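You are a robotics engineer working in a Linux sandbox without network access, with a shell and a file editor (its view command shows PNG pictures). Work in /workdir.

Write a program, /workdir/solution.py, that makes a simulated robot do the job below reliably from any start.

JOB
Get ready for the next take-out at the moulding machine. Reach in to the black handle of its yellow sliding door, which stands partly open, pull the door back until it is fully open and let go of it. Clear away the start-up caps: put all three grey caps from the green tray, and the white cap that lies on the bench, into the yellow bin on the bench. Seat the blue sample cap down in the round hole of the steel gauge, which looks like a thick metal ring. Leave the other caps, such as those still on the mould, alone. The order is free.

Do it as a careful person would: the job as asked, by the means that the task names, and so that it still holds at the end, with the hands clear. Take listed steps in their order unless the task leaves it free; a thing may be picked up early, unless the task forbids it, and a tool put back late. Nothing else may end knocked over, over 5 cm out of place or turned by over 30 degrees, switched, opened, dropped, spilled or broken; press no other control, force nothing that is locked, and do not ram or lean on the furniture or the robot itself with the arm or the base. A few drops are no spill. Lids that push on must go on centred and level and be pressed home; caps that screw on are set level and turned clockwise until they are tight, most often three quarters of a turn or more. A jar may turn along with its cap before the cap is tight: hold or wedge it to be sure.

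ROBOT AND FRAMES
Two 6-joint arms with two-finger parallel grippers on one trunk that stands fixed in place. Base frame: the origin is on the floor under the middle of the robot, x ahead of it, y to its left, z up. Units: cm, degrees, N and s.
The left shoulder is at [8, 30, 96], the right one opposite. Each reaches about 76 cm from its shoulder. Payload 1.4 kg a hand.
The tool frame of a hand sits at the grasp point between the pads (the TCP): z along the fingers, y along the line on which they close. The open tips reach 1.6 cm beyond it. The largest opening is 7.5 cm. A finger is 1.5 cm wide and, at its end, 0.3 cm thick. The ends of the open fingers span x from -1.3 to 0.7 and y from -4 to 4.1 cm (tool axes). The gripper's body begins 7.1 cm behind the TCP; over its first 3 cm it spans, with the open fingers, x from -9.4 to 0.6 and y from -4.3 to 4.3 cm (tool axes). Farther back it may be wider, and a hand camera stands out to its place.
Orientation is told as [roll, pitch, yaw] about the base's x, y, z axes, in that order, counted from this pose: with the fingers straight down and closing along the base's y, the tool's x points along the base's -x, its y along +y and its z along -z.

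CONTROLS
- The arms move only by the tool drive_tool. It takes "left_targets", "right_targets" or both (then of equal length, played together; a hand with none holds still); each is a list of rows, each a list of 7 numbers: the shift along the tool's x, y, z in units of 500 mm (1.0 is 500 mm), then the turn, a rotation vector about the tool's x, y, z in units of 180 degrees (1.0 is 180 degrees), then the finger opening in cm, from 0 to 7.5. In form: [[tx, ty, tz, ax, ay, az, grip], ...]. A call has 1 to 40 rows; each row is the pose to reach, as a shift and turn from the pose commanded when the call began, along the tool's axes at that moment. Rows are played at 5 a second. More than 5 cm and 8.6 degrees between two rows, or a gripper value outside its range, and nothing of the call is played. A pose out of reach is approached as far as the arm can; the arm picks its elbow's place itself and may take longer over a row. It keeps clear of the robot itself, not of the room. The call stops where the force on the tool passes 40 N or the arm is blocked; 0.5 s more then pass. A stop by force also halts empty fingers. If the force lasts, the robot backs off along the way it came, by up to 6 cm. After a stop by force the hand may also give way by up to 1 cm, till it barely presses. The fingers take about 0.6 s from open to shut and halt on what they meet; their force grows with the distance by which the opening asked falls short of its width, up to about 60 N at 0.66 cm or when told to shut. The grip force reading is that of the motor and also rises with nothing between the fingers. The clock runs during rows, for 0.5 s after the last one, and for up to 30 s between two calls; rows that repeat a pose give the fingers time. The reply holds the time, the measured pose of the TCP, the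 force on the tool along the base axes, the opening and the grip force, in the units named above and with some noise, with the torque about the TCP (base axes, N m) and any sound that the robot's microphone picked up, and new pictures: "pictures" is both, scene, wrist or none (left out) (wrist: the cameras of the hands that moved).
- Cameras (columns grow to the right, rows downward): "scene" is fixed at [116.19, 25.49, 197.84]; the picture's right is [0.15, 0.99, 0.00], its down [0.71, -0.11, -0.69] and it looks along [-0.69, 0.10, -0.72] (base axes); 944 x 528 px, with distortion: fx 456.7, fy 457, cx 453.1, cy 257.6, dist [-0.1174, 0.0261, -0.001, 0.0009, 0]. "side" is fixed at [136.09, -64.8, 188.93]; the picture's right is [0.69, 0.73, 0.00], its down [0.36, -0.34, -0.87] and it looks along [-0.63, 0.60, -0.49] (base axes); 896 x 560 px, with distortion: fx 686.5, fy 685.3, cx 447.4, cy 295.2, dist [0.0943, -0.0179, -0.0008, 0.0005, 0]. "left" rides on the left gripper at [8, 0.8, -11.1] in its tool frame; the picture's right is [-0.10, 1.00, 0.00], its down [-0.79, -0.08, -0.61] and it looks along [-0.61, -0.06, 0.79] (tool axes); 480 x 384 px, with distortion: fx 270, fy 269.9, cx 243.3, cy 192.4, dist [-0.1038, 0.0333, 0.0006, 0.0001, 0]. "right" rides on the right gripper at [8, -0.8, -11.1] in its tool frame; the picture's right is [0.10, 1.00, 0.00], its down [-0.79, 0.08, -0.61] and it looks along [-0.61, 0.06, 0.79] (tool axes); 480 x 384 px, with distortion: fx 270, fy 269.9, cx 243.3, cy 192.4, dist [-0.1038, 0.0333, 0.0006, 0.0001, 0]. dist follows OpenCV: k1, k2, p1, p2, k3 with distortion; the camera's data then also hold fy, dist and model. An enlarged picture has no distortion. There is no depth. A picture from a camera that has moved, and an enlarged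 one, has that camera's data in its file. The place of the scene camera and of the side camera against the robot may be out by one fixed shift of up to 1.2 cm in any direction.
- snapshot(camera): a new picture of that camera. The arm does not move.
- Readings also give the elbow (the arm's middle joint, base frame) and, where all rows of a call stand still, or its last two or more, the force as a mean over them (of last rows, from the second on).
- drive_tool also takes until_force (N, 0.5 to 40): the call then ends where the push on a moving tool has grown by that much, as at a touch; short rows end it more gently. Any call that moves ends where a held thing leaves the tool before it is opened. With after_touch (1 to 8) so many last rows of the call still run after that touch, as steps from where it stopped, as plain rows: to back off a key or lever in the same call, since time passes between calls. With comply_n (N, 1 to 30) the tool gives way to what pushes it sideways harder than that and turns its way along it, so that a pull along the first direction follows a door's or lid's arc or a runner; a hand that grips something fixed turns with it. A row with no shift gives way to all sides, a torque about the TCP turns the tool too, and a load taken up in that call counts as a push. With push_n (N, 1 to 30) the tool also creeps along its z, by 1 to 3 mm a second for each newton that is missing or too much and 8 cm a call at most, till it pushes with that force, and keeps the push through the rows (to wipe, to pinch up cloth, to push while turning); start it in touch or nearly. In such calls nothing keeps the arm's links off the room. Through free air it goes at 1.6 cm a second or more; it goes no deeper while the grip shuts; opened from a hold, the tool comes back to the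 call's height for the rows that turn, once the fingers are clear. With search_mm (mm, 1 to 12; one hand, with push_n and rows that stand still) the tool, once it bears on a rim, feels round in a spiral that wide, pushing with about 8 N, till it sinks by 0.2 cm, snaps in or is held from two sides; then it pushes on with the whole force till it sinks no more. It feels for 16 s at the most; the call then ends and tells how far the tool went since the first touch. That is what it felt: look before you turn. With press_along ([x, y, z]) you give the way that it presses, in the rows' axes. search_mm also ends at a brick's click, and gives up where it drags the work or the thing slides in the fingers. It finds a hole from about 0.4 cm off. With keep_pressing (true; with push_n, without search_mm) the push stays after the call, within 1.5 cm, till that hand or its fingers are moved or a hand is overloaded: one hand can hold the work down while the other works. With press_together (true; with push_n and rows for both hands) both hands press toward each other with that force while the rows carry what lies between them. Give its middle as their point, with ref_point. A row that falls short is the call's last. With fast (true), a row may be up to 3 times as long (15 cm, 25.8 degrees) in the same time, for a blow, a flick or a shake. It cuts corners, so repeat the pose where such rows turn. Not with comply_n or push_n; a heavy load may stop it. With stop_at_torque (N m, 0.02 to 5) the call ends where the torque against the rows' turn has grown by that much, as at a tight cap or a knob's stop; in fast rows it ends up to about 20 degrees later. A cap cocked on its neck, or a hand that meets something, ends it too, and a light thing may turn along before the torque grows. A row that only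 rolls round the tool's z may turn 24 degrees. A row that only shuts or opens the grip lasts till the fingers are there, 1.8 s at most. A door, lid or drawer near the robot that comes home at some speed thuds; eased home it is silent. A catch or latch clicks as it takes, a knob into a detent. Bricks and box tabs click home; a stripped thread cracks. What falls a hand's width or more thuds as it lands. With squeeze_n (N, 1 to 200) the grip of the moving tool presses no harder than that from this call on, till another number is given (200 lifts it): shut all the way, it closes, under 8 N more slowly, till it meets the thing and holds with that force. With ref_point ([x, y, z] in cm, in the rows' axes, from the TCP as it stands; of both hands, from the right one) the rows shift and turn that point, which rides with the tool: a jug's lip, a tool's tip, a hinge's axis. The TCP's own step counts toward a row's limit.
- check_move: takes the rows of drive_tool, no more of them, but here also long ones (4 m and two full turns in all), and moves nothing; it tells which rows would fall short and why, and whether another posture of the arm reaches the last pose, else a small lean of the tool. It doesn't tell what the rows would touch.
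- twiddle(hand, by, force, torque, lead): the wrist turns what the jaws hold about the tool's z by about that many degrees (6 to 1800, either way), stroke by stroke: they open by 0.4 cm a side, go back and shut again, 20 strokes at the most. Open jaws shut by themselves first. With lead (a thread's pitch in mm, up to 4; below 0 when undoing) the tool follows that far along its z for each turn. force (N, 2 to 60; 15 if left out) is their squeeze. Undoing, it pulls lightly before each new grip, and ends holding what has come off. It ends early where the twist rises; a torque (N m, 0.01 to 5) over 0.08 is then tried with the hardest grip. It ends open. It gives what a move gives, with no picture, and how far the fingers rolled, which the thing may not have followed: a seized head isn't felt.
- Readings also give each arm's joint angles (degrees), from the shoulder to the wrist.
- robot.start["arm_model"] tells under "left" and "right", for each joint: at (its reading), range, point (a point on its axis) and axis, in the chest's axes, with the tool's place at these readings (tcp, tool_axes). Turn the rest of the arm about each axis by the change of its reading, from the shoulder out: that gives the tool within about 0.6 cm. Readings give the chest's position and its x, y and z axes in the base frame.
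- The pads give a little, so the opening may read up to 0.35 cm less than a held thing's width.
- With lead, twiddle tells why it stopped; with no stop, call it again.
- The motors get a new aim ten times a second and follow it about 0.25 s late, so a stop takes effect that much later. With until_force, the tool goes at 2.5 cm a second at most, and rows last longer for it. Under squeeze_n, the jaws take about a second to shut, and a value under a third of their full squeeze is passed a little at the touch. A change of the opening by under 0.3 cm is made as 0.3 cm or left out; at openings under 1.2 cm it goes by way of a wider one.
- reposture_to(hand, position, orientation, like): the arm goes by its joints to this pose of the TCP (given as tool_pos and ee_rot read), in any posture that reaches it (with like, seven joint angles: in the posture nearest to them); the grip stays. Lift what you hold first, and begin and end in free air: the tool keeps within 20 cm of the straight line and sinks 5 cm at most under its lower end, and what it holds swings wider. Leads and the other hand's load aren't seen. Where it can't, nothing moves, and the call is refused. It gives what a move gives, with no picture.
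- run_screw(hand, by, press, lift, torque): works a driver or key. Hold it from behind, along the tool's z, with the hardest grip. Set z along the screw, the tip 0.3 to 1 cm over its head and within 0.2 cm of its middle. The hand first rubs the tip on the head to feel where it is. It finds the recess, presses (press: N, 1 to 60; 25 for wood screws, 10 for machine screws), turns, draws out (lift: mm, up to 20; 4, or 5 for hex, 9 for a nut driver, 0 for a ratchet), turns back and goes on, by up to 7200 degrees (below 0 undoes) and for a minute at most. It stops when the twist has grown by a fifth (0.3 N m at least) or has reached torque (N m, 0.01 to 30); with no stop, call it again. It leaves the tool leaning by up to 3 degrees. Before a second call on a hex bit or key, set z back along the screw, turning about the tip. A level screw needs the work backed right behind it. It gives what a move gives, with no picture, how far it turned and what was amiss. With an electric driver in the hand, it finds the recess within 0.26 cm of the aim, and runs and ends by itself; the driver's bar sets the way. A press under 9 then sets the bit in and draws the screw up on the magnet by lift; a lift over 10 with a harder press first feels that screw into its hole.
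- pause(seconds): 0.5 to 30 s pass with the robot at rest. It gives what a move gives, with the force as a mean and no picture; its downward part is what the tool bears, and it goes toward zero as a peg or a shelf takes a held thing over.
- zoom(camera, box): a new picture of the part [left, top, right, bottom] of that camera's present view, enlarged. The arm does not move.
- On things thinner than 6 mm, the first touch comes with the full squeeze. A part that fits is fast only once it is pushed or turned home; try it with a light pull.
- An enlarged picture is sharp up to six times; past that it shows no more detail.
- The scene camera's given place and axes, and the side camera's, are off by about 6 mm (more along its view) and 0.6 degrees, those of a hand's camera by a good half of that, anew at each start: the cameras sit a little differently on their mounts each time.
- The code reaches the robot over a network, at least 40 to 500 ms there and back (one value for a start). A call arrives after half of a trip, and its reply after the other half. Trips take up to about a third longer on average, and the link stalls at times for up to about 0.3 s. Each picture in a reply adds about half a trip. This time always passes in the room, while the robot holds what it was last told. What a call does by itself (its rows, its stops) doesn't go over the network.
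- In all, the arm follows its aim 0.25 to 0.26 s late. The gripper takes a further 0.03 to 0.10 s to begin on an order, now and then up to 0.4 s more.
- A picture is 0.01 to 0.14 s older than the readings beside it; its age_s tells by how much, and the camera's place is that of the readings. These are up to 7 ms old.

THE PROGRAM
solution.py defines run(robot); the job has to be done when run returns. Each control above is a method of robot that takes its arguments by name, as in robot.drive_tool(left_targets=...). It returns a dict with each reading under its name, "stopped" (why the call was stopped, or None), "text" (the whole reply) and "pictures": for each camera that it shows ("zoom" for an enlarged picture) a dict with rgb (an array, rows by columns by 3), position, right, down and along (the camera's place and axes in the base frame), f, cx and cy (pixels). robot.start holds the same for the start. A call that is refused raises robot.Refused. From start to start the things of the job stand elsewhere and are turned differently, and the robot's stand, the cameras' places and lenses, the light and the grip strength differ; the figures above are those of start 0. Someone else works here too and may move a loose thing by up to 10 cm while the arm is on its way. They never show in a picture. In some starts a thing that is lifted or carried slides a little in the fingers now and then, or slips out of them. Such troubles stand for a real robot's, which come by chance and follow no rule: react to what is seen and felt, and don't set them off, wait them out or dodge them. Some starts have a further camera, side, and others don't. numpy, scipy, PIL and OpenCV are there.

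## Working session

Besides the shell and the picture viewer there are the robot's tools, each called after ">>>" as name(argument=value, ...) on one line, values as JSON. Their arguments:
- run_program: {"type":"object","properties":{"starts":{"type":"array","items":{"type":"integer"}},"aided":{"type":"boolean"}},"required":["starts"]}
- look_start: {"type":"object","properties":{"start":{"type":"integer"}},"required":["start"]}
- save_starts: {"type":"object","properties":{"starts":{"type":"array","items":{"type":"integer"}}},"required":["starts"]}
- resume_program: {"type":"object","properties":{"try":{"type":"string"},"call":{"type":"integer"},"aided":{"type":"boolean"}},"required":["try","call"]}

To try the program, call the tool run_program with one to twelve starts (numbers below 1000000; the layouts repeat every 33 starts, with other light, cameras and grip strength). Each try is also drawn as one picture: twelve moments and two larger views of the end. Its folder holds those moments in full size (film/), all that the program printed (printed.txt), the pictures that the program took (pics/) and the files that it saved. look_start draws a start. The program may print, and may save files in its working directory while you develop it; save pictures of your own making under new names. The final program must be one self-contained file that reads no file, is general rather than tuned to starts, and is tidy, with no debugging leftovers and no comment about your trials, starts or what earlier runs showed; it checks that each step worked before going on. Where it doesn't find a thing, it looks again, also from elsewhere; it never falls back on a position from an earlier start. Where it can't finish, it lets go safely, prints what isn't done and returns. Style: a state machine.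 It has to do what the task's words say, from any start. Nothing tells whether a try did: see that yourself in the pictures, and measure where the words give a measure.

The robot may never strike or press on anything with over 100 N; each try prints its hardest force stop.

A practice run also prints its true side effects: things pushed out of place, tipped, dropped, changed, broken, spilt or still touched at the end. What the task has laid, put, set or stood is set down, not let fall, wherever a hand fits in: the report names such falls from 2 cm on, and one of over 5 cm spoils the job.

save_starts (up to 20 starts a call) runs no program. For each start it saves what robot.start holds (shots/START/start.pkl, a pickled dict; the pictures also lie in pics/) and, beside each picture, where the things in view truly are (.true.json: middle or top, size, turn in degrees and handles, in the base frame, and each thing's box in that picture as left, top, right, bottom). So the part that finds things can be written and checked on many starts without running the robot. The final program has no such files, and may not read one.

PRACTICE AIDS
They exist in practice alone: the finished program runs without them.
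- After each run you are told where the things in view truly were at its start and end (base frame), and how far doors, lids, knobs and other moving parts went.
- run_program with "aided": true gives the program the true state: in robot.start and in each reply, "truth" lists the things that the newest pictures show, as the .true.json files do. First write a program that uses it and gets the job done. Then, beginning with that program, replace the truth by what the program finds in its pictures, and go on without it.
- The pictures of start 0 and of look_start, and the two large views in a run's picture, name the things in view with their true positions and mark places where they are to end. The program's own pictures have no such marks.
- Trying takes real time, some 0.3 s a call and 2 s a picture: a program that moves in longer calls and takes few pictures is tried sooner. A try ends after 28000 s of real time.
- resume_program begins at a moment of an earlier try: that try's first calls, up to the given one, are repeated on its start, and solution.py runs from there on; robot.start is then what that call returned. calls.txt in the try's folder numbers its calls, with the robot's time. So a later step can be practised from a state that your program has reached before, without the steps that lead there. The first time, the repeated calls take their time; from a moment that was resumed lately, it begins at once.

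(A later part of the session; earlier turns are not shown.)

```bash
cd /workdir; ls; wc -l parts/*; cat parts/7_job*
```

```text
build.py
fingers.pkl
mont.py
parts
pics
rows.npy
runs
shots
solution.py
src
start0
t.py
tab.py
tr.sh
v
   262 parts/1_geometry.py
   463 parts/2_vision.py
   105 parts/3_door.py
   299 parts/4_scene.py
    93 parts/5_arm.py
   320 parts/6_plan.py
   549 parts/7_job.py
  2091 total


# ----------------------------------------------------------------------------- the job

START_UP_CAPS = 4
TASKS = {"caps": "put the three grey caps and the white cap into the bin",
         "sample": "seat the blue cap in the gauge",
         "door": "pull the door fully open"}
PATIENCE = 12                           # setbacks after which a task is given up
DOOR_LOOKOUTS = (((36, 26, 114), 42, 65), ((30, 28, 116), 65, 70), ((42, 22, 116), 30, 72), ((30, 22, 118), 90, 75))


def nearest_side(point):
    return min(SIDES, key=lambda side: length(SHOULDER[side] - point))


class Setback(Exception):
    """A step did not work out."""


class Job:
    """The state machine.  Each state is a method that returns the next state, or None at the end."""

    def __init__(self, robot):
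        self.robot = robot
        self.arms = {side: Arm(robot, side) for side in SIDES}
        self.scene = Scene(robot.start, self.arms)
        self.side, self.task, self.cap, self.grip, self.seat = "right", "door", None, None, None
        self.done, self.setbacks = set(), Counter()
        self.delivered, self.inspections, self.relayed = 0, 0, set()
        self.fumbles = 0                # setbacks since the cap in the hand was taken
        self.first_places = {}

    def run(self):
        state = self.begin
        while state:
            try:
                state = state()
            except (Setback, self.robot.Refused) as trouble:
                print(f"Setback in {state.__name__}: {trouble}")
                self.setbacks.update((self.task, self.cap))
                self.fumbles += 1
                state = self.recover if self.setbacks[self.task] < 2 * PATIENCE else None
        for task in TASKS:
            if task not in self.done:
                print("Not done:", TASKS[task])

    # ------------------------------------------------------------------------- moving and looking

    @property
    def arm(self):
        return self.arms[self.side]

    @property
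    def planner(self):
        return Planner(self.scene, self.side)

    @property
    def hand(self):
        return self.scene.hands[self.side].pose

    @property
    def held(self):
        """The pose of the cap in the hand, if there is one."""
        return self.scene.held.own if self.scene.held else None

    def travel(self, goal, opening=None, skip=()):
        """Take the hand to a pose along a clear way."""
        self.arm.anchor()
        legs = self.planner.route(goal, max(self.arm.gap, opening or 0), self.held, skip)
        if legs is None:
            raise Setback("no clear way")
        for part in [[leg] for leg in legs] if self.scene.held else [legs]:
            free = self.arm.follow(part, grip=opening)
            self.check_hold()
            if not free:
                raise Setback("the arm was stopped on its way")
        if length(place(goal - self.hand)) > 3.0:
            raise Setback("the hand is held back")

    def slide(self, *poses, step=1.0):
        """Take the hand straight from pose to pose, close to things."""
        path = self.planner.line(poses)
        if path is None:
            raise Setback("out of reach")
        if not self.arm.follow([path], step, free=False):
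            raise Setback("the arm was stopped close to its goal")

    def settle(self, goal, tolerance, tries=1):
        """Correct the last millimetres to a pose."""
        for _ in range(tries):
            if length(place(goal - self.hand)) > tolerance and (path := self.planner.line([goal])) is not None:
                self.arm.follow([path], 1.0)

    def rise(self, *heights):
        self.slide(*(self.planner.lifted(self.hand, height) for height in heights))

    def park(self):
        if np.abs(self.arm.joints - PARK[self.side]).max() > 5:
            self.travel(self.scene.hands[self.side].pose_at(PARK[self.side]))

    def use(self, side):
        """Work with one arm, the other being out of the way."""
        if side != self.side:
            self.park()
            self.side = side

    def view(self):
        return self.scene.view(self.side, self.robot.snapshot(camera=self.side)["pictures"][self.side])

    def look(self, focus=None):
        self.scene.observe(self.view(), focus)

    def look_at(self, thing, distance=27.0):
        """Look at a thing from above, and from other sides if it does not show; tells whether it is seen."""
        for aside in (0, 35, -35):
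            goal = self.planner.lookout(thing.place + thing.shape.height / 2 * UP, self.arm.gap, self.held, distance, aside)
            if goal is not None:
                self.travel(goal)
                self.look(thing)
                if thing.seen or thing.lost:
                    break
        return thing.seen

    def check_on(self, cap, distance=27.0):
        """Tell by a close look whether a cap is there, and write it off if it is not."""
        if not self.look_at(cap, distance):
            cap.lost = True
            self.scene.decoys.append(cap.place)
        return cap.seen

    def sight_door(self):
        """Look at the door from one place after another until it is seen."""
        for at, heading, lean in DOOR_LOOKOUTS:
            self.travel(pose(at, hand_axes(heading, lean)))
            if self.scene.door.observe(self.view()):
                return
        raise Setback("the door is not to be seen")

    def survey(self):
        """Look at the bench with the fixed cameras."""
        x0, x1, y0, y1 = WORK_AREA
        corners = block((x0, x1), (y0, min(y1, self.scene.door.wall)), (BENCH, BENCH + BIN.height))
        for name, picture in self.robot.start["pictures"].items():
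            if name not in SIDES:
                pixels = np.clip(View(picture, self.scene.cameras[name]).project(corners), 0, picture["rgb"].shape[1::-1])
                box = np.r_[pixels.min(0), pixels.max(0)].astype(int).tolist()
                self.scene.observe(self.scene.view(name, self.robot.zoom(camera=name, box=box)["pictures"]["zoom"]))

    def seek(self, find, name):
        """What find() gives, after looking with the fixed cameras and then all over the bench if it gives nothing."""
        if not find():
            self.park()
            self.survey()
        spots = [np.array([x, y, BENCH]) for y in (52, 32, 12, -6, -24) for x in (38, 62) if y < self.scene.door.wall - 5]
        for spot in spots:
            if find():
                break
            if not self.scene.held:
                self.use(nearest_side(spot))
            if (goal := self.planner.lookout(spot, self.arm.gap, self.held, 33.0)) is not None:
                self.travel(goal)
                self.look()
        if not find():
            self.setbacks[self.task] += PATIENCE // 3
            raise Setback(f"{name} is not to be seen")
        return find()

    def known(self, kind):
        return self.seek(lambda: self.scene.one(kind), f"the {kind}")

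    def check_hold(self):
        """Make sure that a cap in the hand is still there."""
        if self.scene.held and not self.grip.gaps[0] < self.arm.gap < self.grip.gaps[1]:
            self.cap = self.scene.let_go(self.side)
            self.cap.fallen = True
            raise Setback("the cap has slipped from the fingers")

    def release(self):
        self.check_hold()
        self.arm.open(self.grip.released)
        return self.scene.let_go(self.side)

    # ------------------------------------------------------------------------- states: the whole

    def begin(self):
        for name, picture in sorted(self.robot.start["pictures"].items(), key=lambda item: item[0] in SIDES):
            self.scene.observe(self.scene.view(name, picture))
        return self.find_door

    def find_door(self):
        """The door also tells where the machine is, so it is sought first."""
        self.use("left")
        self.sight_door()
        self.first_places.setdefault("door", self.scene.door.place)
        for thing in self.scene.things:
            thing.lost |= thing.place[1] > self.scene.door.wall - 2
        return self.choose

    def choose(self):
        if not self.scene.door.found:
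            return self.find_door if self.setbacks["door"] < 3 else self.finish
        for self.task, state in zip(TASKS, (self.find_start_up_cap, self.pick_sample, self.grip_handle)):
            if self.task not in self.done and self.setbacks[self.task] < PATIENCE:
                return state
        self.task = "end"
        return self.inspect if self.setbacks["end"] < 3 else None

    def recover(self):
        """Get clear of whatever the hand is close to, and go on."""
        self.arm.relax()
        if self.task == "door" and self.scene.door.found:
            self.leave_handle()
        elif not self.scene.held and self.arm.grip < PINCHES[0].opening:
            self.arm.open(min(self.arm.gap + 1.5, WIDEST))
        if self.hand[2, 3] < BENCH + BIN.height + 3:
            self.rise(2.0, min(BENCH + BIN.height + 4 - self.hand[2, 3], 11.0) + 1)
        self.check_hold()
        if not self.scene.held:
            return self.choose
        if self.setbacks[self.task] >= PATIENCE or self.fumbles >= 3:
            return self.set_aside if self.fumbles < 7 else self.lower_cap
        return self.deliver if self.task == "caps" else self.offer_sample

    def inspect(self):
        """Make sure that the work on the bench still holds."""
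        self.park()
        self.survey()
        self.inspections += 1
        before, gauge, blue = set(self.done), self.scene.one("gauge"), self.scene.one("blue")
        if gauge and blue and not gauge.holds(blue.place, -3.0):
            self.done.discard("sample")
        for cap in self.scene.all("plain") if self.scene.most_in_bin < START_UP_CAPS else []:
            self.use(nearest_side(cap.place))
            if self.check_on(cap):
                self.done.discard("caps")
                self.delivered = min(self.delivered, START_UP_CAPS - 1)
        return self.choose if self.done != before and self.inspections < 3 else self.finish

    def lower_cap(self):
        """The last resort with a cap in the hand: let it down where the hand is, as far as there is room."""
        points = np.vstack([carry(self.hand @ self.held, CAP_POINTS), carry(self.hand, hand_points(self.grip.released))])
        self.settle(shifted(self.hand, min(self.planner.rise_needed(points[None], 0.5)[0], 0) * UP), 0.3)
        self.release()
        return self.recover

    def finish(self):
        self.park()

    # ------------------------------------------------------------------------- states: taking a cap

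    def cleared(self):
        return max(self.delivered, self.scene.most_in_bin) >= START_UP_CAPS

    def find_start_up_cap(self):
        """Choose the cap to take next: a sure one that has given no trouble, from the tray's middle outward."""
        box = self.known("bin")
        if self.cap in self.scene.all("plain") and self.cap.fallen and not self.cap.seen and not box.holds(self.cap.place):
            self.check_on(self.cap, 32.0)
        for cap in self.scene.all("plain"):
            if box.holds(cap.place):                # it has slipped from the fingers over the bin
                self.scene.leave_in_bin(cap, cap.place)
                self.delivered += 1
        self.seek(lambda: self.cleared() or self.scene.one("plain"), "a start-up cap")
        if self.cleared():
            self.done.add("caps")
            return self.choose
        middle = (self.scene.one("tray") or box).place
        self.cap = min(self.scene.all("plain"), key=lambda cap: (self.setbacks[cap] // 2, cap.doubtful, length(cap.place - middle)))
        return self.pick_start_up_cap

    def pick_start_up_cap(self):
        """Take the cap with the arm and grip that get it into the bin most easily."""
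        options = []
        grips = [CLASP] + PINCHES if self.cap.fallen else PINCHES
        for side in sorted(SIDES, key=lambda side: length(SHOULDER[side] - self.cap.place) - 8 * (side == self.side)):
            planner = Planner(self.scene, side)
            for wish, grip in product(((15.0, 0.3), (38.0, 2.0)), grips):
                cost, heading, lean = planner.grasp(self.cap, grip, *wish)
                if cost < 45 and not (options and min(options)[0] < 7):
                    drop = planner.drop(inverse(grip.pose(np.zeros(3), heading, lean)), grip.released)[0]
                    blind = 40 * (self.cap.fallen and grip is not CLASP)
                    options.append((cost + min(drop, 55 - lean / 8) + blind, side, grip, (lean, 2.0)))
        if not options:
            self.use(nearest_side(self.cap.place))
            self.check_on(self.cap)
            raise Setback("no grasp for the cap")
        _, side, self.grip, wish = min(options)
        self.use(side)
        self.take(wish)
        return self.deliver

    def pick_sample(self):
        side, self.cap = nearest_side(self.known("gauge").place), self.known("blue")
        if self.scene.sample_rise() < np.inf:
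            self.use(side)
            return self.press_sample
        self.grip = HIGH_CLASP._replace(depth=0.45) if self.scene.perched(self.cap.place) else HIGH_CLASP
        wish = (15.0, 0.3, self.scene.one("gauge"))
        if Planner(self.scene, side).grasp(self.cap, self.grip, *wish)[0] > 45 and self.cap.seen:
            return self.free_sample
        self.use(side)
        self.take(wish)
        return self.offer_sample

    def free_sample(self):
        """Take the blue cap in any way from a place where it cannot be clasped for seating."""
        cost, side, self.grip = min((Planner(self.scene, side).grasp(self.cap, grip)[0], side, grip)
                                    for side in SIDES for grip in [CLASP] + PINCHES)
        if cost > 45:
            self.check_on(self.cap)
            raise Setback("no grasp for the cap")
        self.use(side)
        self.take(())
        return self.set_aside

    def take(self, wish):
        """Grasp the chosen cap, looking again at each step nearer, and lift it."""
        cap, grip = self.cap, self.grip
        if not self.check_on(cap):
            raise Setback("the cap is no longer at its place")
        for _ in range(4):
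            planned, (cost, heading, lean) = cap.place, self.planner.grasp(cap, grip, *wish)
            if cost > 50:
                raise Setback("no grasp for the cap where it is now")
            above = self.planner.lifted(grip.pose(cap.place, heading, lean), 4.5)
            self.travel(above, grip.opening)
            self.look(cap)
            if not cap.seen:
                if not self.check_on(cap):
                    raise Setback("the cap is no longer at its place")
                self.travel(above)
            if length(cap.place - planned) < 1.0:
                break
        else:
            raise Setback("the cap's place is not sure")
        goal = grip.pose(cap.place, heading, lean)
        self.slide(self.planner.lifted(goal, 2.5), goal, step=0.7)
        self.settle(goal, 0.15, 2)
        if self.hand[2, 3] - goal[2, 3] > 0.5:
            cap.fallen = True
            raise Setback("the fingers do not get down beside the cap")
        self.arm.shut(grip.squeeze)
        if not grip.gaps[0] < self.arm.gap < grip.gaps[1]:
            raise Setback("the fingers have missed the cap")
        self.scene.take(cap, self.side, grip.aside)
        self.fumbles = 0
        self.rise(2.0, 4.5)
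        self.check_hold()

    # ------------------------------------------------------------------------- states: clearing caps away

    def deliver(self):
        box = self.known("bin")
        if self.scene.held not in self.relayed and self.other_arm_is_better():
            return self.set_aside
        if not self.look_at(box, 30.0):
            raise Setback("the bin is no longer at its place")
        for _ in range(3):
            planned, held = box.pose, self.held
            cost, goal = self.planner.drop(held, self.grip.released, 1.0 + 0.35 * self.fumbles)
            if cost > 150:
                raise Setback("no way into the bin")
            self.travel(self.planner.lifted(goal, SHAFT[-1]))
            self.look(box)
            if box.lost:
                raise Setback("the bin is no longer at its place")
            if length(carry(box.pose, BIN.plan) - carry(planned, BIN.plan)).max() + length(place(self.held - held)) < 0.8:
                break
        goal = box.pose @ inverse(planned) @ goal
        self.slide(*(self.planner.lifted(goal, height) for height in SHAFT[-2:0:-1]), goal)
        at = (carry(self.hand @ self.held, MIDDLE) - MIDDLE)[0]
        if at[2] - BENCH - BIN.floor > 4.3 and self.hand[2, 3] - goal[2, 3] > 0.6:
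            if BIN.clearance(carry(inverse(box.pose) @ self.hand, hand_points(self.grip.released))).min() < 0.7:
                raise Setback("the hand does not get down into the bin")
            if not self.fumbles:
                self.scene.leave_in_bin(self.scene.add("binned", pose(at)), at)
                raise Setback("other caps are in the way in the bin")
        cap = self.release()
        self.scene.leave_in_bin(cap, cap.place)
        self.delivered += 1
        self.rise(*SHAFT[1:])
        self.look()
        return self.choose

    def other_arm_is_better(self):
        """Whether this arm can hardly set a cap down in the bin, while the other one can."""
        own = self.planner.drop(self.held, self.grip.released)[0]
        other = Planner(self.scene, self.planner.other)
        return own > 45 and any(other.drop(inverse(grip.pose(np.zeros(3), 0, 38)), grip.released)[0] < own - 15
                                for grip in PINCHES)

    def set_aside(self):
        """Stand the cap on the bench, in easy reach of the arm that is to take it next."""
        self.relayed.add(self.scene.held)
        if self.task == "sample":
            taker = nearest_side(self.scene.one("gauge").place) if self.scene.one("gauge") else self.side
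        else:
            taker = self.planner.other if self.scene.one("bin") and self.other_arm_is_better() else self.side
        for _ in range(2):
            goal = self.planner.stand(self.held, self.grip.released, SHOULDER[taker], 55.0)
            if goal is None:
                raise Setback("no place to stand the cap")
            self.travel(self.planner.lifted(goal, 6.0))
            self.look()
            if self.planner.room(goal[None], self.grip.released, self.held)[0] > 0.5:
                break
        self.slide(self.planner.lifted(goal, 3.0), goal, step=0.7)
        self.release()
        self.rise(2.5, 5.0)
        return self.choose

    # ------------------------------------------------------------------------- states: the sample cap

    def seating(self):
        return self.planner.seating(self.held, *self.seat)

    def offer_sample(self):
        """Bring the cap close over the gauge, canted."""
        gauge = self.known("gauge")
        if not self.look_at(gauge, 25.0):
            raise Setback("the gauge is no longer at its place")
        home = self.first_places.setdefault("gauge", gauge.place)
        for _ in range(3):
            planned, self.seat = gauge.place, self.planner.seat(self.held, home)
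            if self.seat is None:
                raise Setback("no way into the gauge")
            self.travel(self.planner.lifted(self.seating()[0], 2.5))
            self.look(gauge)
            if not gauge.seen:
                raise Setback("the gauge is no longer at its place")
            if length(gauge.place - planned) < 1.5:
                break
        return self.insert_sample

    def insert_sample(self):
        gauge = self.scene.one("gauge")
        self.slide(self.seating()[0], step=0.5)
        self.check_hold()
        self.look(gauge)
        if not (gauge.seen and self.scene.held.seen):
            raise Setback("the cap and the gauge are not both to be seen")
        stages = self.seating()
        if length(place(stages[0] - self.hand)) > 1.0:
            raise Setback("the cap is not over the hole")
        self.slide(stages[1], step=0.3)
        self.settle(stages[1], 0.15)
        way, firmness = spin(2, sum(self.seat))[:, 0], 1 + 0.15 * self.fumbles
        forces = [firmness * (along * way - down * UP) for *_, along, down in SEATING]
        self.slide(*map(self.planner.pressing, stages[2:], forces[2:]), step=0.35)
        self.check_hold()
        gauge.loosen((1.0, 1.0, 0))
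        self.look(gauge)
        if carry(self.hand @ self.held, CAP.plan)[:, 2].max() > gauge.place[2] + GAUGE.height - 0.3:
            raise Setback("the cap does not go into the hole")
        self.arm.relax()
        self.release()
        self.rise(2.0, 5.0)
        return self.check_sample

    def check_sample(self):
        """Measure from close by, and from other sides if need be, that the cap stands on the floor of the hole."""
        gauge = self.known("gauge")
        self.look(gauge)
        for aside in (0, 30, -30):
            if (goal := self.planner.lookout(gauge.place + UP, self.arm.gap, None, 20.0, aside)) is not None:
                self.travel(goal)
                self.scene.put(self.cap, self.cap.pose, 1.0)
                self.look(gauge)
                if gauge.seen and self.cap.seen and abs(self.scene.sample_rise()) < 0.4:
                    self.done.add("sample")
                    return self.choose
        raise Setback("the cap is not seated")

    def press_sample(self):
        """Push a cap that is in the hole down onto its floor with the shut fingers."""
        goal = self.planner.press(self.cap)
        self.travel(self.planner.lifted(goal, 6.0), 0.0)
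        self.look(self.cap)
        if self.scene.sample_rise() < np.inf:
            goal = self.planner.press(self.cap)
            self.slide(self.planner.lifted(goal, 3.5), shifted(goal, -2.0 * UP), step=0.5)
            self.scene.put(self.cap, self.cap.pose, 1.0)
            self.arm.relax()
            self.rise(3.0, 7.0)
        self.arm.open(WIDEST)
        return self.check_sample

    # ------------------------------------------------------------------------- states: the door

    def grip_handle(self):
        self.use("left")
        door = self.scene.door
        goal = self.planner.pull(max(DOOR_TRAVEL - (self.first_places["door"] - door.place)[0], 4.0))
        if goal is None:
            raise Setback("the arm cannot follow the door")
        on_door, seen = inverse(door.pose) @ goal, False
        for back in (17.0, 8.0):
            short = pose(door.place) @ on_door @ pose((0, 0, -back))
            if self.planner.room(short[None], HANDLE_OPENING)[0] > 0:
                self.travel(short, HANDLE_OPENING)
                seen |= door.observe(self.view())
        if not seen:
            door.found = False
            raise Setback("the handle is not to be seen")
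        goal = pose(door.place) @ on_door
        self.slide(goal @ pose((0, 0, -4.0)), goal)
        self.settle(goal, 0.25)
        self.arm.shut(40.0)
        if not HANDLE_GAPS[0] < self.arm.gap < HANDLE_GAPS[1]:
            raise Setback("the fingers have missed the handle")
        return self.pull_door

    def pull_door(self):
        """Pull in short steps until the hand no longer follows and the force has risen well over the door's drag."""
        arm, door = self.arm, self.scene.door
        start, handle, drag, stalls = arm.pose[0, 3], door.place, [20.0], 1
        while True:
            before, step = arm.pose[0, 3], 0.45 if stalls else 0.9
            free = arm.drive([shifted(arm.aim, (-step * share, 0, 0)) for share in (0.5, 1.0)])
            door.reset(pose(handle + (arm.pose[0, 3] - start, 0, 0)), 1.0)
            stalls = stalls + 1 if before - arm.pose[0, 3] < 0.7 * step else 0
            if not HANDLE_GAPS[0] < arm.gap < HANDLE_GAPS[1]:
                raise Setback("the handle has slipped from the fingers")
            if not free or stalls and arm.force[0] > np.median(drag) + (11 if stalls > 1 else 17):
                break
            if joint_room(solve_arm(self.side, arm.aim)) < -1:
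                raise Setback("the arm cannot follow the door any further")
            drag += [] if stalls else [arm.force[0]]
        arm.relax()
        stop = self.hand[0, 3]
        self.leave_handle()
        if not door.observe(self.view()):
            self.sight_door()
        if door.place[0] > stop + 1.5:
            raise Setback("the door has not stayed at its stop")
        if stop > self.first_places["door"][0] - 8:
            raise Setback("the door does not move")
        self.done.add("door")
        return self.choose

    def leave_handle(self):
        if length(place(self.hand)[:2] - self.scene.door.place[:2]) < 5:
            self.arm.open(HANDLE_OPENING)
            self.slide(self.planner.retreat())


def run(robot):
    Job(robot).run()
```

```bash
cd /workdir; cat parts/5_arm.py parts/6_plan.py
```

```text
# ----------------------------------------------------------------------------- driving an arm

FRICTION_LAG = np.array([0.15, 0.65, 0.48, 0.25, 0.35, 0.27])     # degrees by which each joint trails its aim
STIFFNESS = np.array([80.0, 80.0, 80.0, 11.0, 11.0, 11.0])        # of each joint, in N m per radian


class Arm:
    """One arm: its readings, and moves along joint paths that make up for the joints' friction."""

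    def __init__(self, robot, side):
        self.robot, self.side = robot, side
        self.read(robot.start)
        self.aim, self.aim_known, self.grip = self.pose, False, float(np.clip(self.gap, 0, WIDEST))
        self.lag, self.bias = FRICTION_LAG.copy(), np.zeros(6)

    def read(self, reply):
        self.reply, side = reply, self.side
        turned = Rotation.from_euler("xyz", reply[f"{side}_ee_rot"], degrees=True).as_matrix()
        self.gap, self.force = reply[f"{side}_finger_gap"], np.array(reply[f"{side}_wrist_force"])
        read = reply[f"{side}_joint angles"]
        sign = -1 if side == "left" else 1
        self.joints = np.array([sign * read[0], read[1], read[3], read[4], sign * (90 - read[5]), sign * read[6]])
        self.note(pose(reply[f"{side}_tool_pos"], turned @ FINGERS_DOWN))

    def note(self, T):
        """Take a newly read pose, which tells the joints' angles more finely than their own readings."""
        fine = solve_arm(self.side, T)
        self.pose, self.joints = T, fine if np.abs(fine - self.joints).max() < 1.5 else self.joints

    def anchor(self):
        """In free air, command the present pose outright, so that the aim is known exactly again."""
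        astray = length(place(self.aim) - place(self.pose)) > 2.5 or length(turn_between(self.aim, self.pose)) > 0.04
        if astray or not self.aim_known:
            reply, side, here = self.reply, self.side, self.pose
            try:
                self.read(self.robot.reposture_to(hand=side, position=list(reply[f"{side}_tool_pos"]),
                                                  orientation=list(reply[f"{side}_ee_rot"]),
                                                  like=list(reply[f"{side}_joint angles"])))
                self.aim, self.aim_known = here, True
            except self.robot.Refused:
                pass

    def drive(self, aims, grip=None, **options):
        """Play one row for each aim; tells whether all were played."""
        self.grip = self.grip if grip is None else grip
        for first in range(0, len(aims), 40):
            part = np.array(aims[first:first + 40])
            rows = np.c_[place(inverse(self.aim) @ part) / 50, turn_between(self.aim, part) / np.pi,
                         np.full(len(part), self.grip)]
            self.read(self.robot.drive_tool(**{f"{self.side}_targets": rows.tolist()}, **options))
            if self.reply["stopped"]:
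                self.aim, self.aim_known = self.pose, False
                return False
            self.aim = part[-1]
        return True

    def follow(self, legs, step=3.0, grip=None, free=True):
        """Go along legs (joint paths), easing in and out of each, by at most step cm a row."""
        path = [self.joints]
        for leg in legs:
            leg = np.vstack([path[-1], leg])
            poses = tool_pose(self.side, leg)
            way = np.r_[0, np.cumsum(np.maximum(length(np.diff(place(poses), axis=0)) / step,
                                                length(turn_between(poses[:-1], poses[1:])) / 0.1) + 1e-6)]
            shares = np.linspace(0, 1, int(1.3 * way[-1]) + 2)[1:]
            shares = (shares + shares ** 2 * (3 - 2 * shares)) / 2
            path += list(np.stack([np.interp(shares * way[-1], way, column) for column in leg.T], 1))
        sense, joints = np.zeros(6), []
        for before, after in zip(path, path[1:]):
            sense = np.clip(sense + (after - before) / 0.12, -1, 1)
            joints.append(np.clip(after + self.bias + sense * self.lag, JOINT_LOW - 1, JOINT_HIGH + 1))
        aims = list(tool_pose(self.side, np.array(joints)))
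        ease = length(place(aims[0]) - place(self.aim)) / 4 + length(turn_between(self.aim, aims[0])) / 0.13
        aims = list(between(self.aim, aims[0], np.linspace(0, 1, int(ease) + 2)[1:-1])) + aims if ease > 1 else aims
        done = self.drive(aims + aims[-1:], grip)
        if done and free and self.aim_known:
            short = np.clip(path[-1] - self.joints, -0.5, 0.5) * (np.abs(sense) == 1)
            self.bias = np.clip(self.bias + 0.15 * short, -0.6, 0.6)
            self.lag = np.clip(self.lag + 0.15 * short * sense, 0.3 * FRICTION_LAG, 2 * FRICTION_LAG)
        return done

    def relax(self):
        """Take the aim back to where the hand is, so that it no longer presses on anything."""
        way = length(place(self.pose) - place(self.aim)) / 0.6 + length(turn_between(self.aim, self.pose)) / 0.03
        self.drive(list(between(self.aim, self.pose, np.linspace(0, 1, int(way) + 2)[1:])))

    def open(self, gap):
        self.drive([self.aim] * 4, gap)

    def shut(self, squeeze):
        self.drive([self.aim] * 5, 0.0, squeeze_n=squeeze)


# ----------------------------------------------------------------------------- planning

FAR = 5.0                                                   # clearances are not told apart beyond this
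STAND = (18.5, 44.0, 89.5)                                  # how far the robot's own stand reaches in x, y and z
PAD = np.array([0.0, 0.0, 0.8])                             # the point between the pads that takes hold of a cap
SHAFT = (0.0, 2.5, 5.0, 8.0, 11.5)                          # heights passed on the way out of the bin
PARK = {"left": np.array([0.0, -10, 80, 60, 0, 0]), "right": np.array([-50.0, -10, 80, 60, 0, 0])}     # joint angles
RAISED = np.array([0.0, 85, 50, 0, 0])                      # the other joints' angles for a swing over everything
HANDLE_OPENING, HANDLE_GAPS = 6.0, (1.7, 4.0)               # of the fingers, before and when they hold the handle
DOOR_TRAVEL = 36.0                                          # the pull for which the arm's reach is planned

# The cap enters the gauge canted, low edge first.  That edge draws the gauge along a little, which centres the two,
# while the cap is turned level.  Each stage: the cant, how far the edge is past the bore's wall and over the gauge's
# top, and the forces with which it presses against the wall and downward.
SEATING = ((25, -0.8, 0.9, 0, 0), (25, -0.8, -0.6, 0, 0), (25, 0.2, -0.65, 2.6, 1.0),
           (12, 0.3, -0.6, 2.6, 1.0), (0, 0.3, -0.7, 2.6, 1.0), (0, 0.0, -1.45, 0, 2.0))
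CREEP = 0.65        # a leaning hand creeps outward as it presses down, by this much times the sine of its lean


class Grip(NamedTuple):
    """A way to hold a cap."""
    opening: float      # before taking hold
    released: float     # the opening that lets go
    aside: float        # of the cap's middle from the pads, along the closing line
    depth: float        # of the pads below the cap's rim
    squeeze: float
    gaps: tuple         # the readings between which the fingers hold the cap

    def pose(self, at, heading, lean):
        """The hand's pose on a cap that stands at a place."""
        R = hand_axes(heading, lean)
        return pose(at + (CAP.height - self.depth) * UP - self.aside * R[..., 1] - R @ PAD, R)


PINCHES = [Grip(2.2, 1.5, aside, 0.6, 20.0, (0.1, 1.4)) for aside in (2.75, -2.75)]      # by the wall
CLASP = Grip(WIDEST, 6.5, 0.0, 0.6, 20.0, (4.8, 6.2))                                     # round the outside
HIGH_CLASP = CLASP._replace(released=7.2, depth=0.1, squeeze=28.0)                        # leaves the lower part free


def search(cost, low, high, count=1200, rounds=5):
    """The cheapest point of a box and its cost, by sampling that closes in on the best few."""
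    rng, low, high = np.random.default_rng(0), np.array(low, float), np.array(high, float)
    points = rng.uniform(low, high, (count, len(low)))
    costs = cost(points)
    for k in range(rounds):
        best = np.argsort(costs)[:16 // (k + 1) + 1]
        near = np.repeat(points[best], count // 4 // len(best), 0)
        near = np.clip(near + rng.normal(size=near.shape) * (high - low) * 0.08 * 0.6 ** k, low, high)
        points, costs = np.vstack([points[best], near]), np.r_[costs[best], cost(near)]
    return points[costs.argmin()], costs.min()


def lack(value, wanted):
    """The square of the share by which a value falls short of what is wanted."""
    return np.maximum(1 - value / wanted, 0) ** 2


class Planner:
    """Finds poses and ways for one arm that it reaches and that keep clear of everything."""

    def __init__(self, scene, side):
        self.scene, self.side, self.hand = scene, side, scene.hands[side]
        self.other, self.joints = SIDES[side == "left"], self.hand.joints_for

    def lifted(self, T, rise):
        """Poses straight above the given ones, leaning further forward where the arm needs it to reach."""
        outward = (place(T) - SHOULDER[self.side]) * (1, 1, 0)
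        hinge = np.cross(outward / length(outward)[..., None], UP)
        tries = np.array([pose(place(T) + np.multiply.outer(rise, UP), turn(hinge * np.radians(extra)) @ axes(T))
                          for extra in (0, 3, 6, 10, 15, 22, 30)])
        room = np.minimum(joint_room(self.joints(tries)), 3)
        return np.take_along_axis(tries, room.argmax(0)[None, ..., None, None], 0)[0]

    def line(self, poses):
        """The joint path of straight ways from the hand through poses; None if it leaves the reach."""
        stops = [self.hand.pose, *poses]
        path = self.joints(np.vstack([between(a, b, np.linspace(0, 1, int(length(place(b) - place(a))) + 3)[1:])
                                      for a, b in zip(stops, stops[1:])]))
        return np.clip(path, JOINT_LOW, JOINT_HIGH) if joint_room(path).min() > -2.5 else None

    def point_room(self, points, skip=()):
        """Least distance of each row of points from the things, the machine and the robot's stand."""
        points = points.astype(np.float32)
        x, y, z = np.moveaxis(points, -1, 0)
        room = np.minimum(np.maximum(np.maximum(x - STAND[0], np.abs(y) - STAND[1]), z - STAND[2]), FAR)
        room = np.minimum(room, self.scene.door.clearance(points))
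        for thing in self.scene.standing():
            if thing not in skip:
                (cx, cy, cz), span = thing.place, length(thing.shape.half) + FAR
                near = (z < cz + thing.shape.height + FAR) & (np.abs(x - cx) < span) & (np.abs(y - cy) < span)
                local = carry(inverse(thing.pose).astype(np.float32), points[near])
                harmless = 0.7 * (thing.kind == "binned")
                room[near] = np.minimum(room[near], thing.shape.clearance(local) + harmless)
        return room.min(-1)

    def link_room(self, q):
        """Least distance of the arm's links from the machine, the bench things and the other, parked arm."""
        balls = self.hand.links_at(q)
        room = np.minimum(balls[..., 2] - (BENCH + TRAY.height), self.scene.door.clearance(balls))
        for box in self.scene.all("bin"):
            room = np.minimum(room, BIN.clearance(carry(inverse(box.pose), balls)))
        theirs = np.vstack([link_balls(self.other, PARK[self.other]),
                            carry(tool_pose(self.other, PARK[self.other]), np.array([[-3, 0, -4.0]]))])
        room = np.minimum(room, length(balls[..., None, :] - theirs).min(-1) - 12)
        return np.minimum((room - LINK_RADIUS).min(-1), FAR)

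    def room(self, T, gap, held=None, skip=()):
        """Clearance of the arm at hand poses, with a cap at the pose `held` in the hand; below zero out of reach."""
        q = self.joints(T)
        room = np.full(len(T), -9.0)
        ok = joint_room(q) > 0
        if ok.any():
            points = carry(T[ok], hand_points(round(gap * 2) / 2))
            room[ok] = np.minimum.reduce([self.point_room(points, skip), self.link_room(q[ok]),
                                          points[..., 2].min(-1) - BENCH + 0.3])
            if held is not None:
                points = carry(T[ok] @ held, CAP_POINTS)
                room[ok] = np.minimum.reduce([room[ok], self.point_room(points, skip) + 0.5,
                                              points[..., 2].min(-1) - BENCH + 0.6])
        return room

    def strain(self, T):
        """A cost for postures near the limits of the joints; very high beyond them."""
        q = self.joints(T)
        room = joint_room(q)
        return np.where(room > 1.5, 2 * lack(room, 16) + 6 * lack(room, 5) + (q[:, 4] / 60) ** 2 + (q[:, 5] / 110) ** 2, 500)

    def route(self, goal, gap, held=None, skip=()):
        """Legs of a clear way from the present pose to a goal, going over things where needed; None if there is none."""
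        here = self.hand.pose
        ends = self.room(np.array([here, goal]), gap, held, skip)
        best = (-np.inf, None)
        rises = sorted(((a, b) for a in (0, 3, 6, 10, 15) for b in (0, 3, 6, 10, 15)), key=sum)
        for detour, (first, last) in product(range(4), rises):
            up, down = self.joints(self.lifted(here, float(first))), self.joints(self.lifted(goal, float(last)))
            swing_first, swing_last = np.r_[down[0], up[1:]], np.r_[up[0], down[1:]]
            via = (up, swing_first, swing_last, np.r_[(up[0] + down[0]) / 2, RAISED])[detour]
            stops = [self.hand.arm.joints, up, via, down, self.joints(goal)]
            if joint_room(np.array(stops[1:])).min() < 0:
                continue
            legs = [np.linspace(a, b, int(np.abs(b - a).max() / 1.5) + 3)[1:] for a, b in zip(stops, stops[1:])
                    if np.abs(b - a).max() > 0.6] or [stops[-1][None]]
            poses = self.hand.pose_at(np.vstack(legs))
            wanted = np.minimum.reduce([np.full(len(poses), 2.2)] + [
                min(end, 2.2) - 0.3 + 0.25 * length((place(poses) - place(T))[:, :2]) for end, T in zip(ends, (here, goal))])
            spare = (self.room(poses, gap, held, skip) - wanted).min()
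            if spare >= 0:
                return legs
            best = max(best, (spare, legs), key=lambda option: option[0])
        return best[1] if best[0] > -0.8 else None

    def lookout(self, point, gap, held=None, distance=27.0, aside=0.0):
        """A hand pose from which the camera sees a point well, as steeply as the reach allows."""
        mount = self.scene.cameras[self.side].own
        bearing = np.degrees(np.arctan2(*(point - SHOULDER[self.side])[1::-1]))

        def poses(x):
            R = hand_axes(x[:, 0], x[:, 1])
            sight = R @ (-np.sin(0.28), 0, np.cos(0.28))
            return pose(point - x[:, 2:] * sight - R @ place(mount), R)

        def cost(x):
            T = poses(x)
            return (self.strain(T) + 30 * lack(self.room(T, gap, held), 4.5) + (x[:, 1] / 25) ** 2
                    + ((x[:, 0] - bearing - aside) / 25) ** 2 + ((x[:, 2] - distance) / 6) ** 2)

        x, least = search(cost, (bearing - 60, -20, distance - 5), (bearing + 60, 50, distance + 25), 400, 3)
        return poses(x[None])[0] if least < 40 else None

    def grasp(self, cap, grip, lean=15.0, firmness=0.3, seat=None):
        """The cost, heading and lean of the best grasp on a cap; a hand that leans alike must also reach a seat."""
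        def ease(T, gap, skip):
            above = self.lifted(T, 4.5)
            return (self.strain(T) + self.strain(above)) / 2 + 60 * lack(self.room(T, gap, skip=skip), 1.3)

        def cost(x):
            total = ease(grip.pose(cap.place, x[:, 0], x[:, 1]), grip.opening, [cap]) + firmness * ((x[:, 1] - lean) / 10) ** 2
            if seat:
                total += ease(grip.pose(seat.place + 2.2 * UP, x[:, 2], x[:, 1]), 6.5, [cap, seat])
            return total

        x, least = search(cost, (-160, -25, -160), (160, 60, 160), 1200 if seat else 600, 4)
        return least, x[0], x[1]

    def rise_needed(self, points, margin):
        """How far each row of points has to go up to clear the bin's floor and everything else."""
        points = points.astype(np.float32)
        rise = BENCH + BIN.floor + margin / 2 - points[..., 2]
        for thing in self.scene.standing():
            keep, top = margin / 2 if thing.kind == "binned" else margin, thing.place[2] + thing.shape.height
            near = (points[..., 2] < top + keep) & (np.abs(points[..., :2] - thing.place[:2].astype(np.float32))
                                                    < length(thing.shape.half) + keep).all(-1)
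            aside = np.maximum(thing.shape.aside(carry(inverse(thing.pose).astype(np.float32), points[near])), 0)
            over = top + np.sqrt(np.maximum(keep ** 2 - aside ** 2, 0)) - points[near, 2]
            rise[near] = np.maximum(rise[near], np.where(aside < keep, over, -9))
        return rise.max(-1)

    def drop(self, held, gap, margin=1.0):
        """The cost and hand pose of the best way to set a held cap down in the bin, keeping a margin to its walls."""
        box, middle = self.scene.one("bin"), carry(held, MIDDLE)[0]
        bearing = np.degrees(np.arctan2(*(box.place - SHOULDER[self.side])[1::-1]))

        def poses(x):
            R = hand_axes(bearing + x[:, 2], x[:, 3]) @ spin(2, x[:, 4])
            T = pose(carry(box.pose, np.pad(x[:, :2], ((0, 0), (0, 1))) + MIDDLE + BIN.floor * UP) - R @ middle, R)
            ok, fall = joint_room(self.joints(shifted(T, 2 * UP))) > 0, np.full(len(x), 99.0)
            fall[ok] = np.maximum(self.rise_needed(carry(T[ok], hand_points(gap)), margin),
                                  self.rise_needed(carry(T[ok] @ held, CAP_POINTS), margin / 2))
            fall -= np.clip(fall - 3.2, 0, 0.7)                 # rather brush the rim than let the cap fall far
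            return shifted(T, fall[:, None] * UP), fall

        def cost(x):
            T, fall = poses(x)
            total = 3 * fall + 8 * np.maximum(fall - 1.4, 0) + 15 * np.maximum(fall - 3.8, 0)
            total += (tilt(T @ held) / 40) ** 4 + 0.6 * (8 - length(x[:, :2])) + self.strain(T) / 2
            best = np.argsort(total)[:60]
            total += 200
            total[best] += (self.strain(self.lifted(T[best], SHAFT[-1])) / 2 - 200
                            + 60 * lack(self.link_room(self.joints(T[best])), 1.0)
                            + sum(60 * lack(self.room(self.lifted(T[best], rise), gap, held), 0.9 * margin) for rise in SHAFT[2:4]))
            return total

        reach = BIN.half - BIN.wall - CAP.half - 0.3
        x, least = search(cost, (*-reach, -45, 0, -90), (*reach, 45, 70, 90), 4800, 7)
        return least, poses(x[None])[0][0]

    def stand(self, held, gap, point, within):
        """A hand pose that stands a held cap on a free spot amid the known things, if possible within reach of a point."""
        scene = self.scene
        known = np.vstack([carry(thing.pose, thing.shape.plan) for thing in scene.standing() if not thing.doubtful])
        bench = ConvexHull(known[:, :2]).equations

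        def poses(x):
            at = np.c_[x[:, :2], [scene.floor_at((*xy, 0)) + 0.3 for xy in x[:, :2]]]
            return pose(at, spin(2, x[:, 2])) @ inverse(held)

        def cost(x):
            T, at = poses(x), np.c_[x[:, :2], np.full(len(x), BENCH + 1.0)]
            inside = -(x[:, :2] @ bench[:, :2].T + bench[:, 2]).max(1)
            return (self.strain(T) + self.strain(self.lifted(T, 4.5)) + 60 * lack(self.room(T, gap, held), 1.0)
                    + 60 * lack(inside, 3.5) + 30 * lack(self.point_room(at[:, None]), FAR)
                    + np.maximum(length(at - point) - within, 0) / 2 + length(at - self.hand.place) / 15)

        x, least = search(cost, (*known.min(0)[:2], -180), (*known.max(0)[:2], 180), 1600, 5)
        return poses(x[None])[0] if least < 60 else None

    def pressing(self, T, force):
        """The pose to aim at so that the soft arm, held back at T, presses with a force."""
        q = self.joints(T)
        levers = np.degrees(place(tool_pose(self.side, q + np.eye(6)) - tool_pose(self.side, q))) / 100
        return self.hand.pose_at(q + np.degrees(levers @ force / STIFFNESS))

    def seating(self, held, heading, way):
        """The hand's poses at the stages of seating a cap that has this heading, its low edge so far round from it."""
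        hole = self.scene.one("gauge").place + GAUGE.height * UP
        outward = (hole - SHOULDER[self.side]) * (1, 1, 0)
        top = pose(hole - CREEP * length(held[2, :2]) * outward / length(outward), spin(2, heading + way))
        from_edge = pose((-CAP.corner, 0, 0), spin(2, -way)) @ inverse(held)
        return np.array([top @ pose((CAP.corner + past, 0, over), spin(1, cant)) @ from_edge for cant, past, over, *_ in SEATING])

    def seat(self, held, home):
        """The heading and way with which the arm best seats a held cap, drawing the gauge homeward; None if it cannot."""
        gauge = self.scene.one("gauge")

        def cost(x):
            stages, way = self.seating(held, x[:, 0], x[:, 1]), spin(2, x[:, 0] + x[:, 1])
            drawn = carry(pose(gauge.place + UP, way), GAUGE.plan[::4] + (1.5, 0, 0))
            return (np.mean([self.strain(T) for T in (*stages, self.lifted(stages[0], 2.5), self.lifted(stages[-1], 5.0))], 0)
                    + sum(30 * lack(self.room(T, HIGH_CLASP.released, skip=[gauge]), 1.2) for T in stages[[1, -1]])
                    + 3 * lack(self.point_room(drawn, [gauge]), 1.5) + 6 * np.cos(np.radians(x[:, 1])) ** 2
                    + np.clip(way[..., 0] @ (gauge.place - home), -3, 3))

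        x, least = search(cost, (-180, -180), (180, 180), 800, 4)
        return x if least < 45 else None

    def press(self, cap):
        """The hand's pose with the tips of the shut fingers on the floor of a cap that is seated in the gauge."""
        def poses(x):
            R = hand_axes(x[:, 0], x[:, 1])
            return pose((*cap.place[:2], BENCH + GAUGE.floor + CAP.floor) - 1.6 * R[..., 2], R)

        def cost(x):
            return self.strain(poses(x)) + self.strain(self.lifted(poses(x), 6.0)) + (x[:, 1] / 15) ** 2

        return poses(search(cost, (-90, 0), (90, 50), 300, 3)[0][None])[0]

    def pull(self, travel):
        """The hand's pose on the door's handle, such that the arm can follow the door so far; None if it cannot."""
        door = self.scene.door

        def poses(x):
            return pose(door.place + x[:, 2:] * UP, hand_axes(x[:, 0], x[:, 1])) @ pose((0, 0, 0.5))

        def cost(x):
            T = poses(x)
            stops = [shifted(T, (-back, 0, 0)) for back in np.linspace(0, travel, 7)]
            stops = [shifted(T, -9 * T[:, :3, 2])] + stops + [shifted(stops[-2], -5 * T[:, :3, 2])]
            q = self.joints(np.array(stops))
            face = door.place[1] + door.FACE - carry(T, hand_points(HANDLE_OPENING))[..., 1].max(1)
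            return (np.mean([self.strain(stop) for stop in stops], 0) + 30 * lack(self.link_room(q).min(0), 2.0)
                    + (np.diff(q[1:-1], axis=0) ** 2).sum((0, 2)) / 70 ** 2 + 30 * lack(face, 1.6)
                    + ((x[:, 0] - 65) / 40) ** 2 + ((x[:, 1] - 90) / 30) ** 2 + (x[:, 2] / 6) ** 2)

        x, least = search(cost, (5, 55, -5), (100, 120, 5), 800, 5)
        return poses(x[None])[0] if least < 45 else None

    def retreat(self):
        """The pose to which the opened hand backs off the handle: straight back, but for what the reach demands."""
        def poses(x):
            return self.hand.pose @ pose(x[:, :3], turn(np.radians(x[:, 3:])))

        def cost(x):
            T = poses(x)
            return (self.strain(T) + 30 * lack(self.room(T, HANDLE_OPENING), 1.5)
                    + (((x - (0, 0, -7, 0, 0, 0)) / (1.5, 0.7, 2, 10, 10, 10)) ** 2).sum(1)
                    + (((self.joints(T) - self.hand.arm.joints) / 30) ** 2).sum(1))

        return poses(search(cost, (-3, -1.5, -8, -25, -25, -5), (3, 1.5, -5, 25, 25, 5), 400, 4)[0][None])[0]
```

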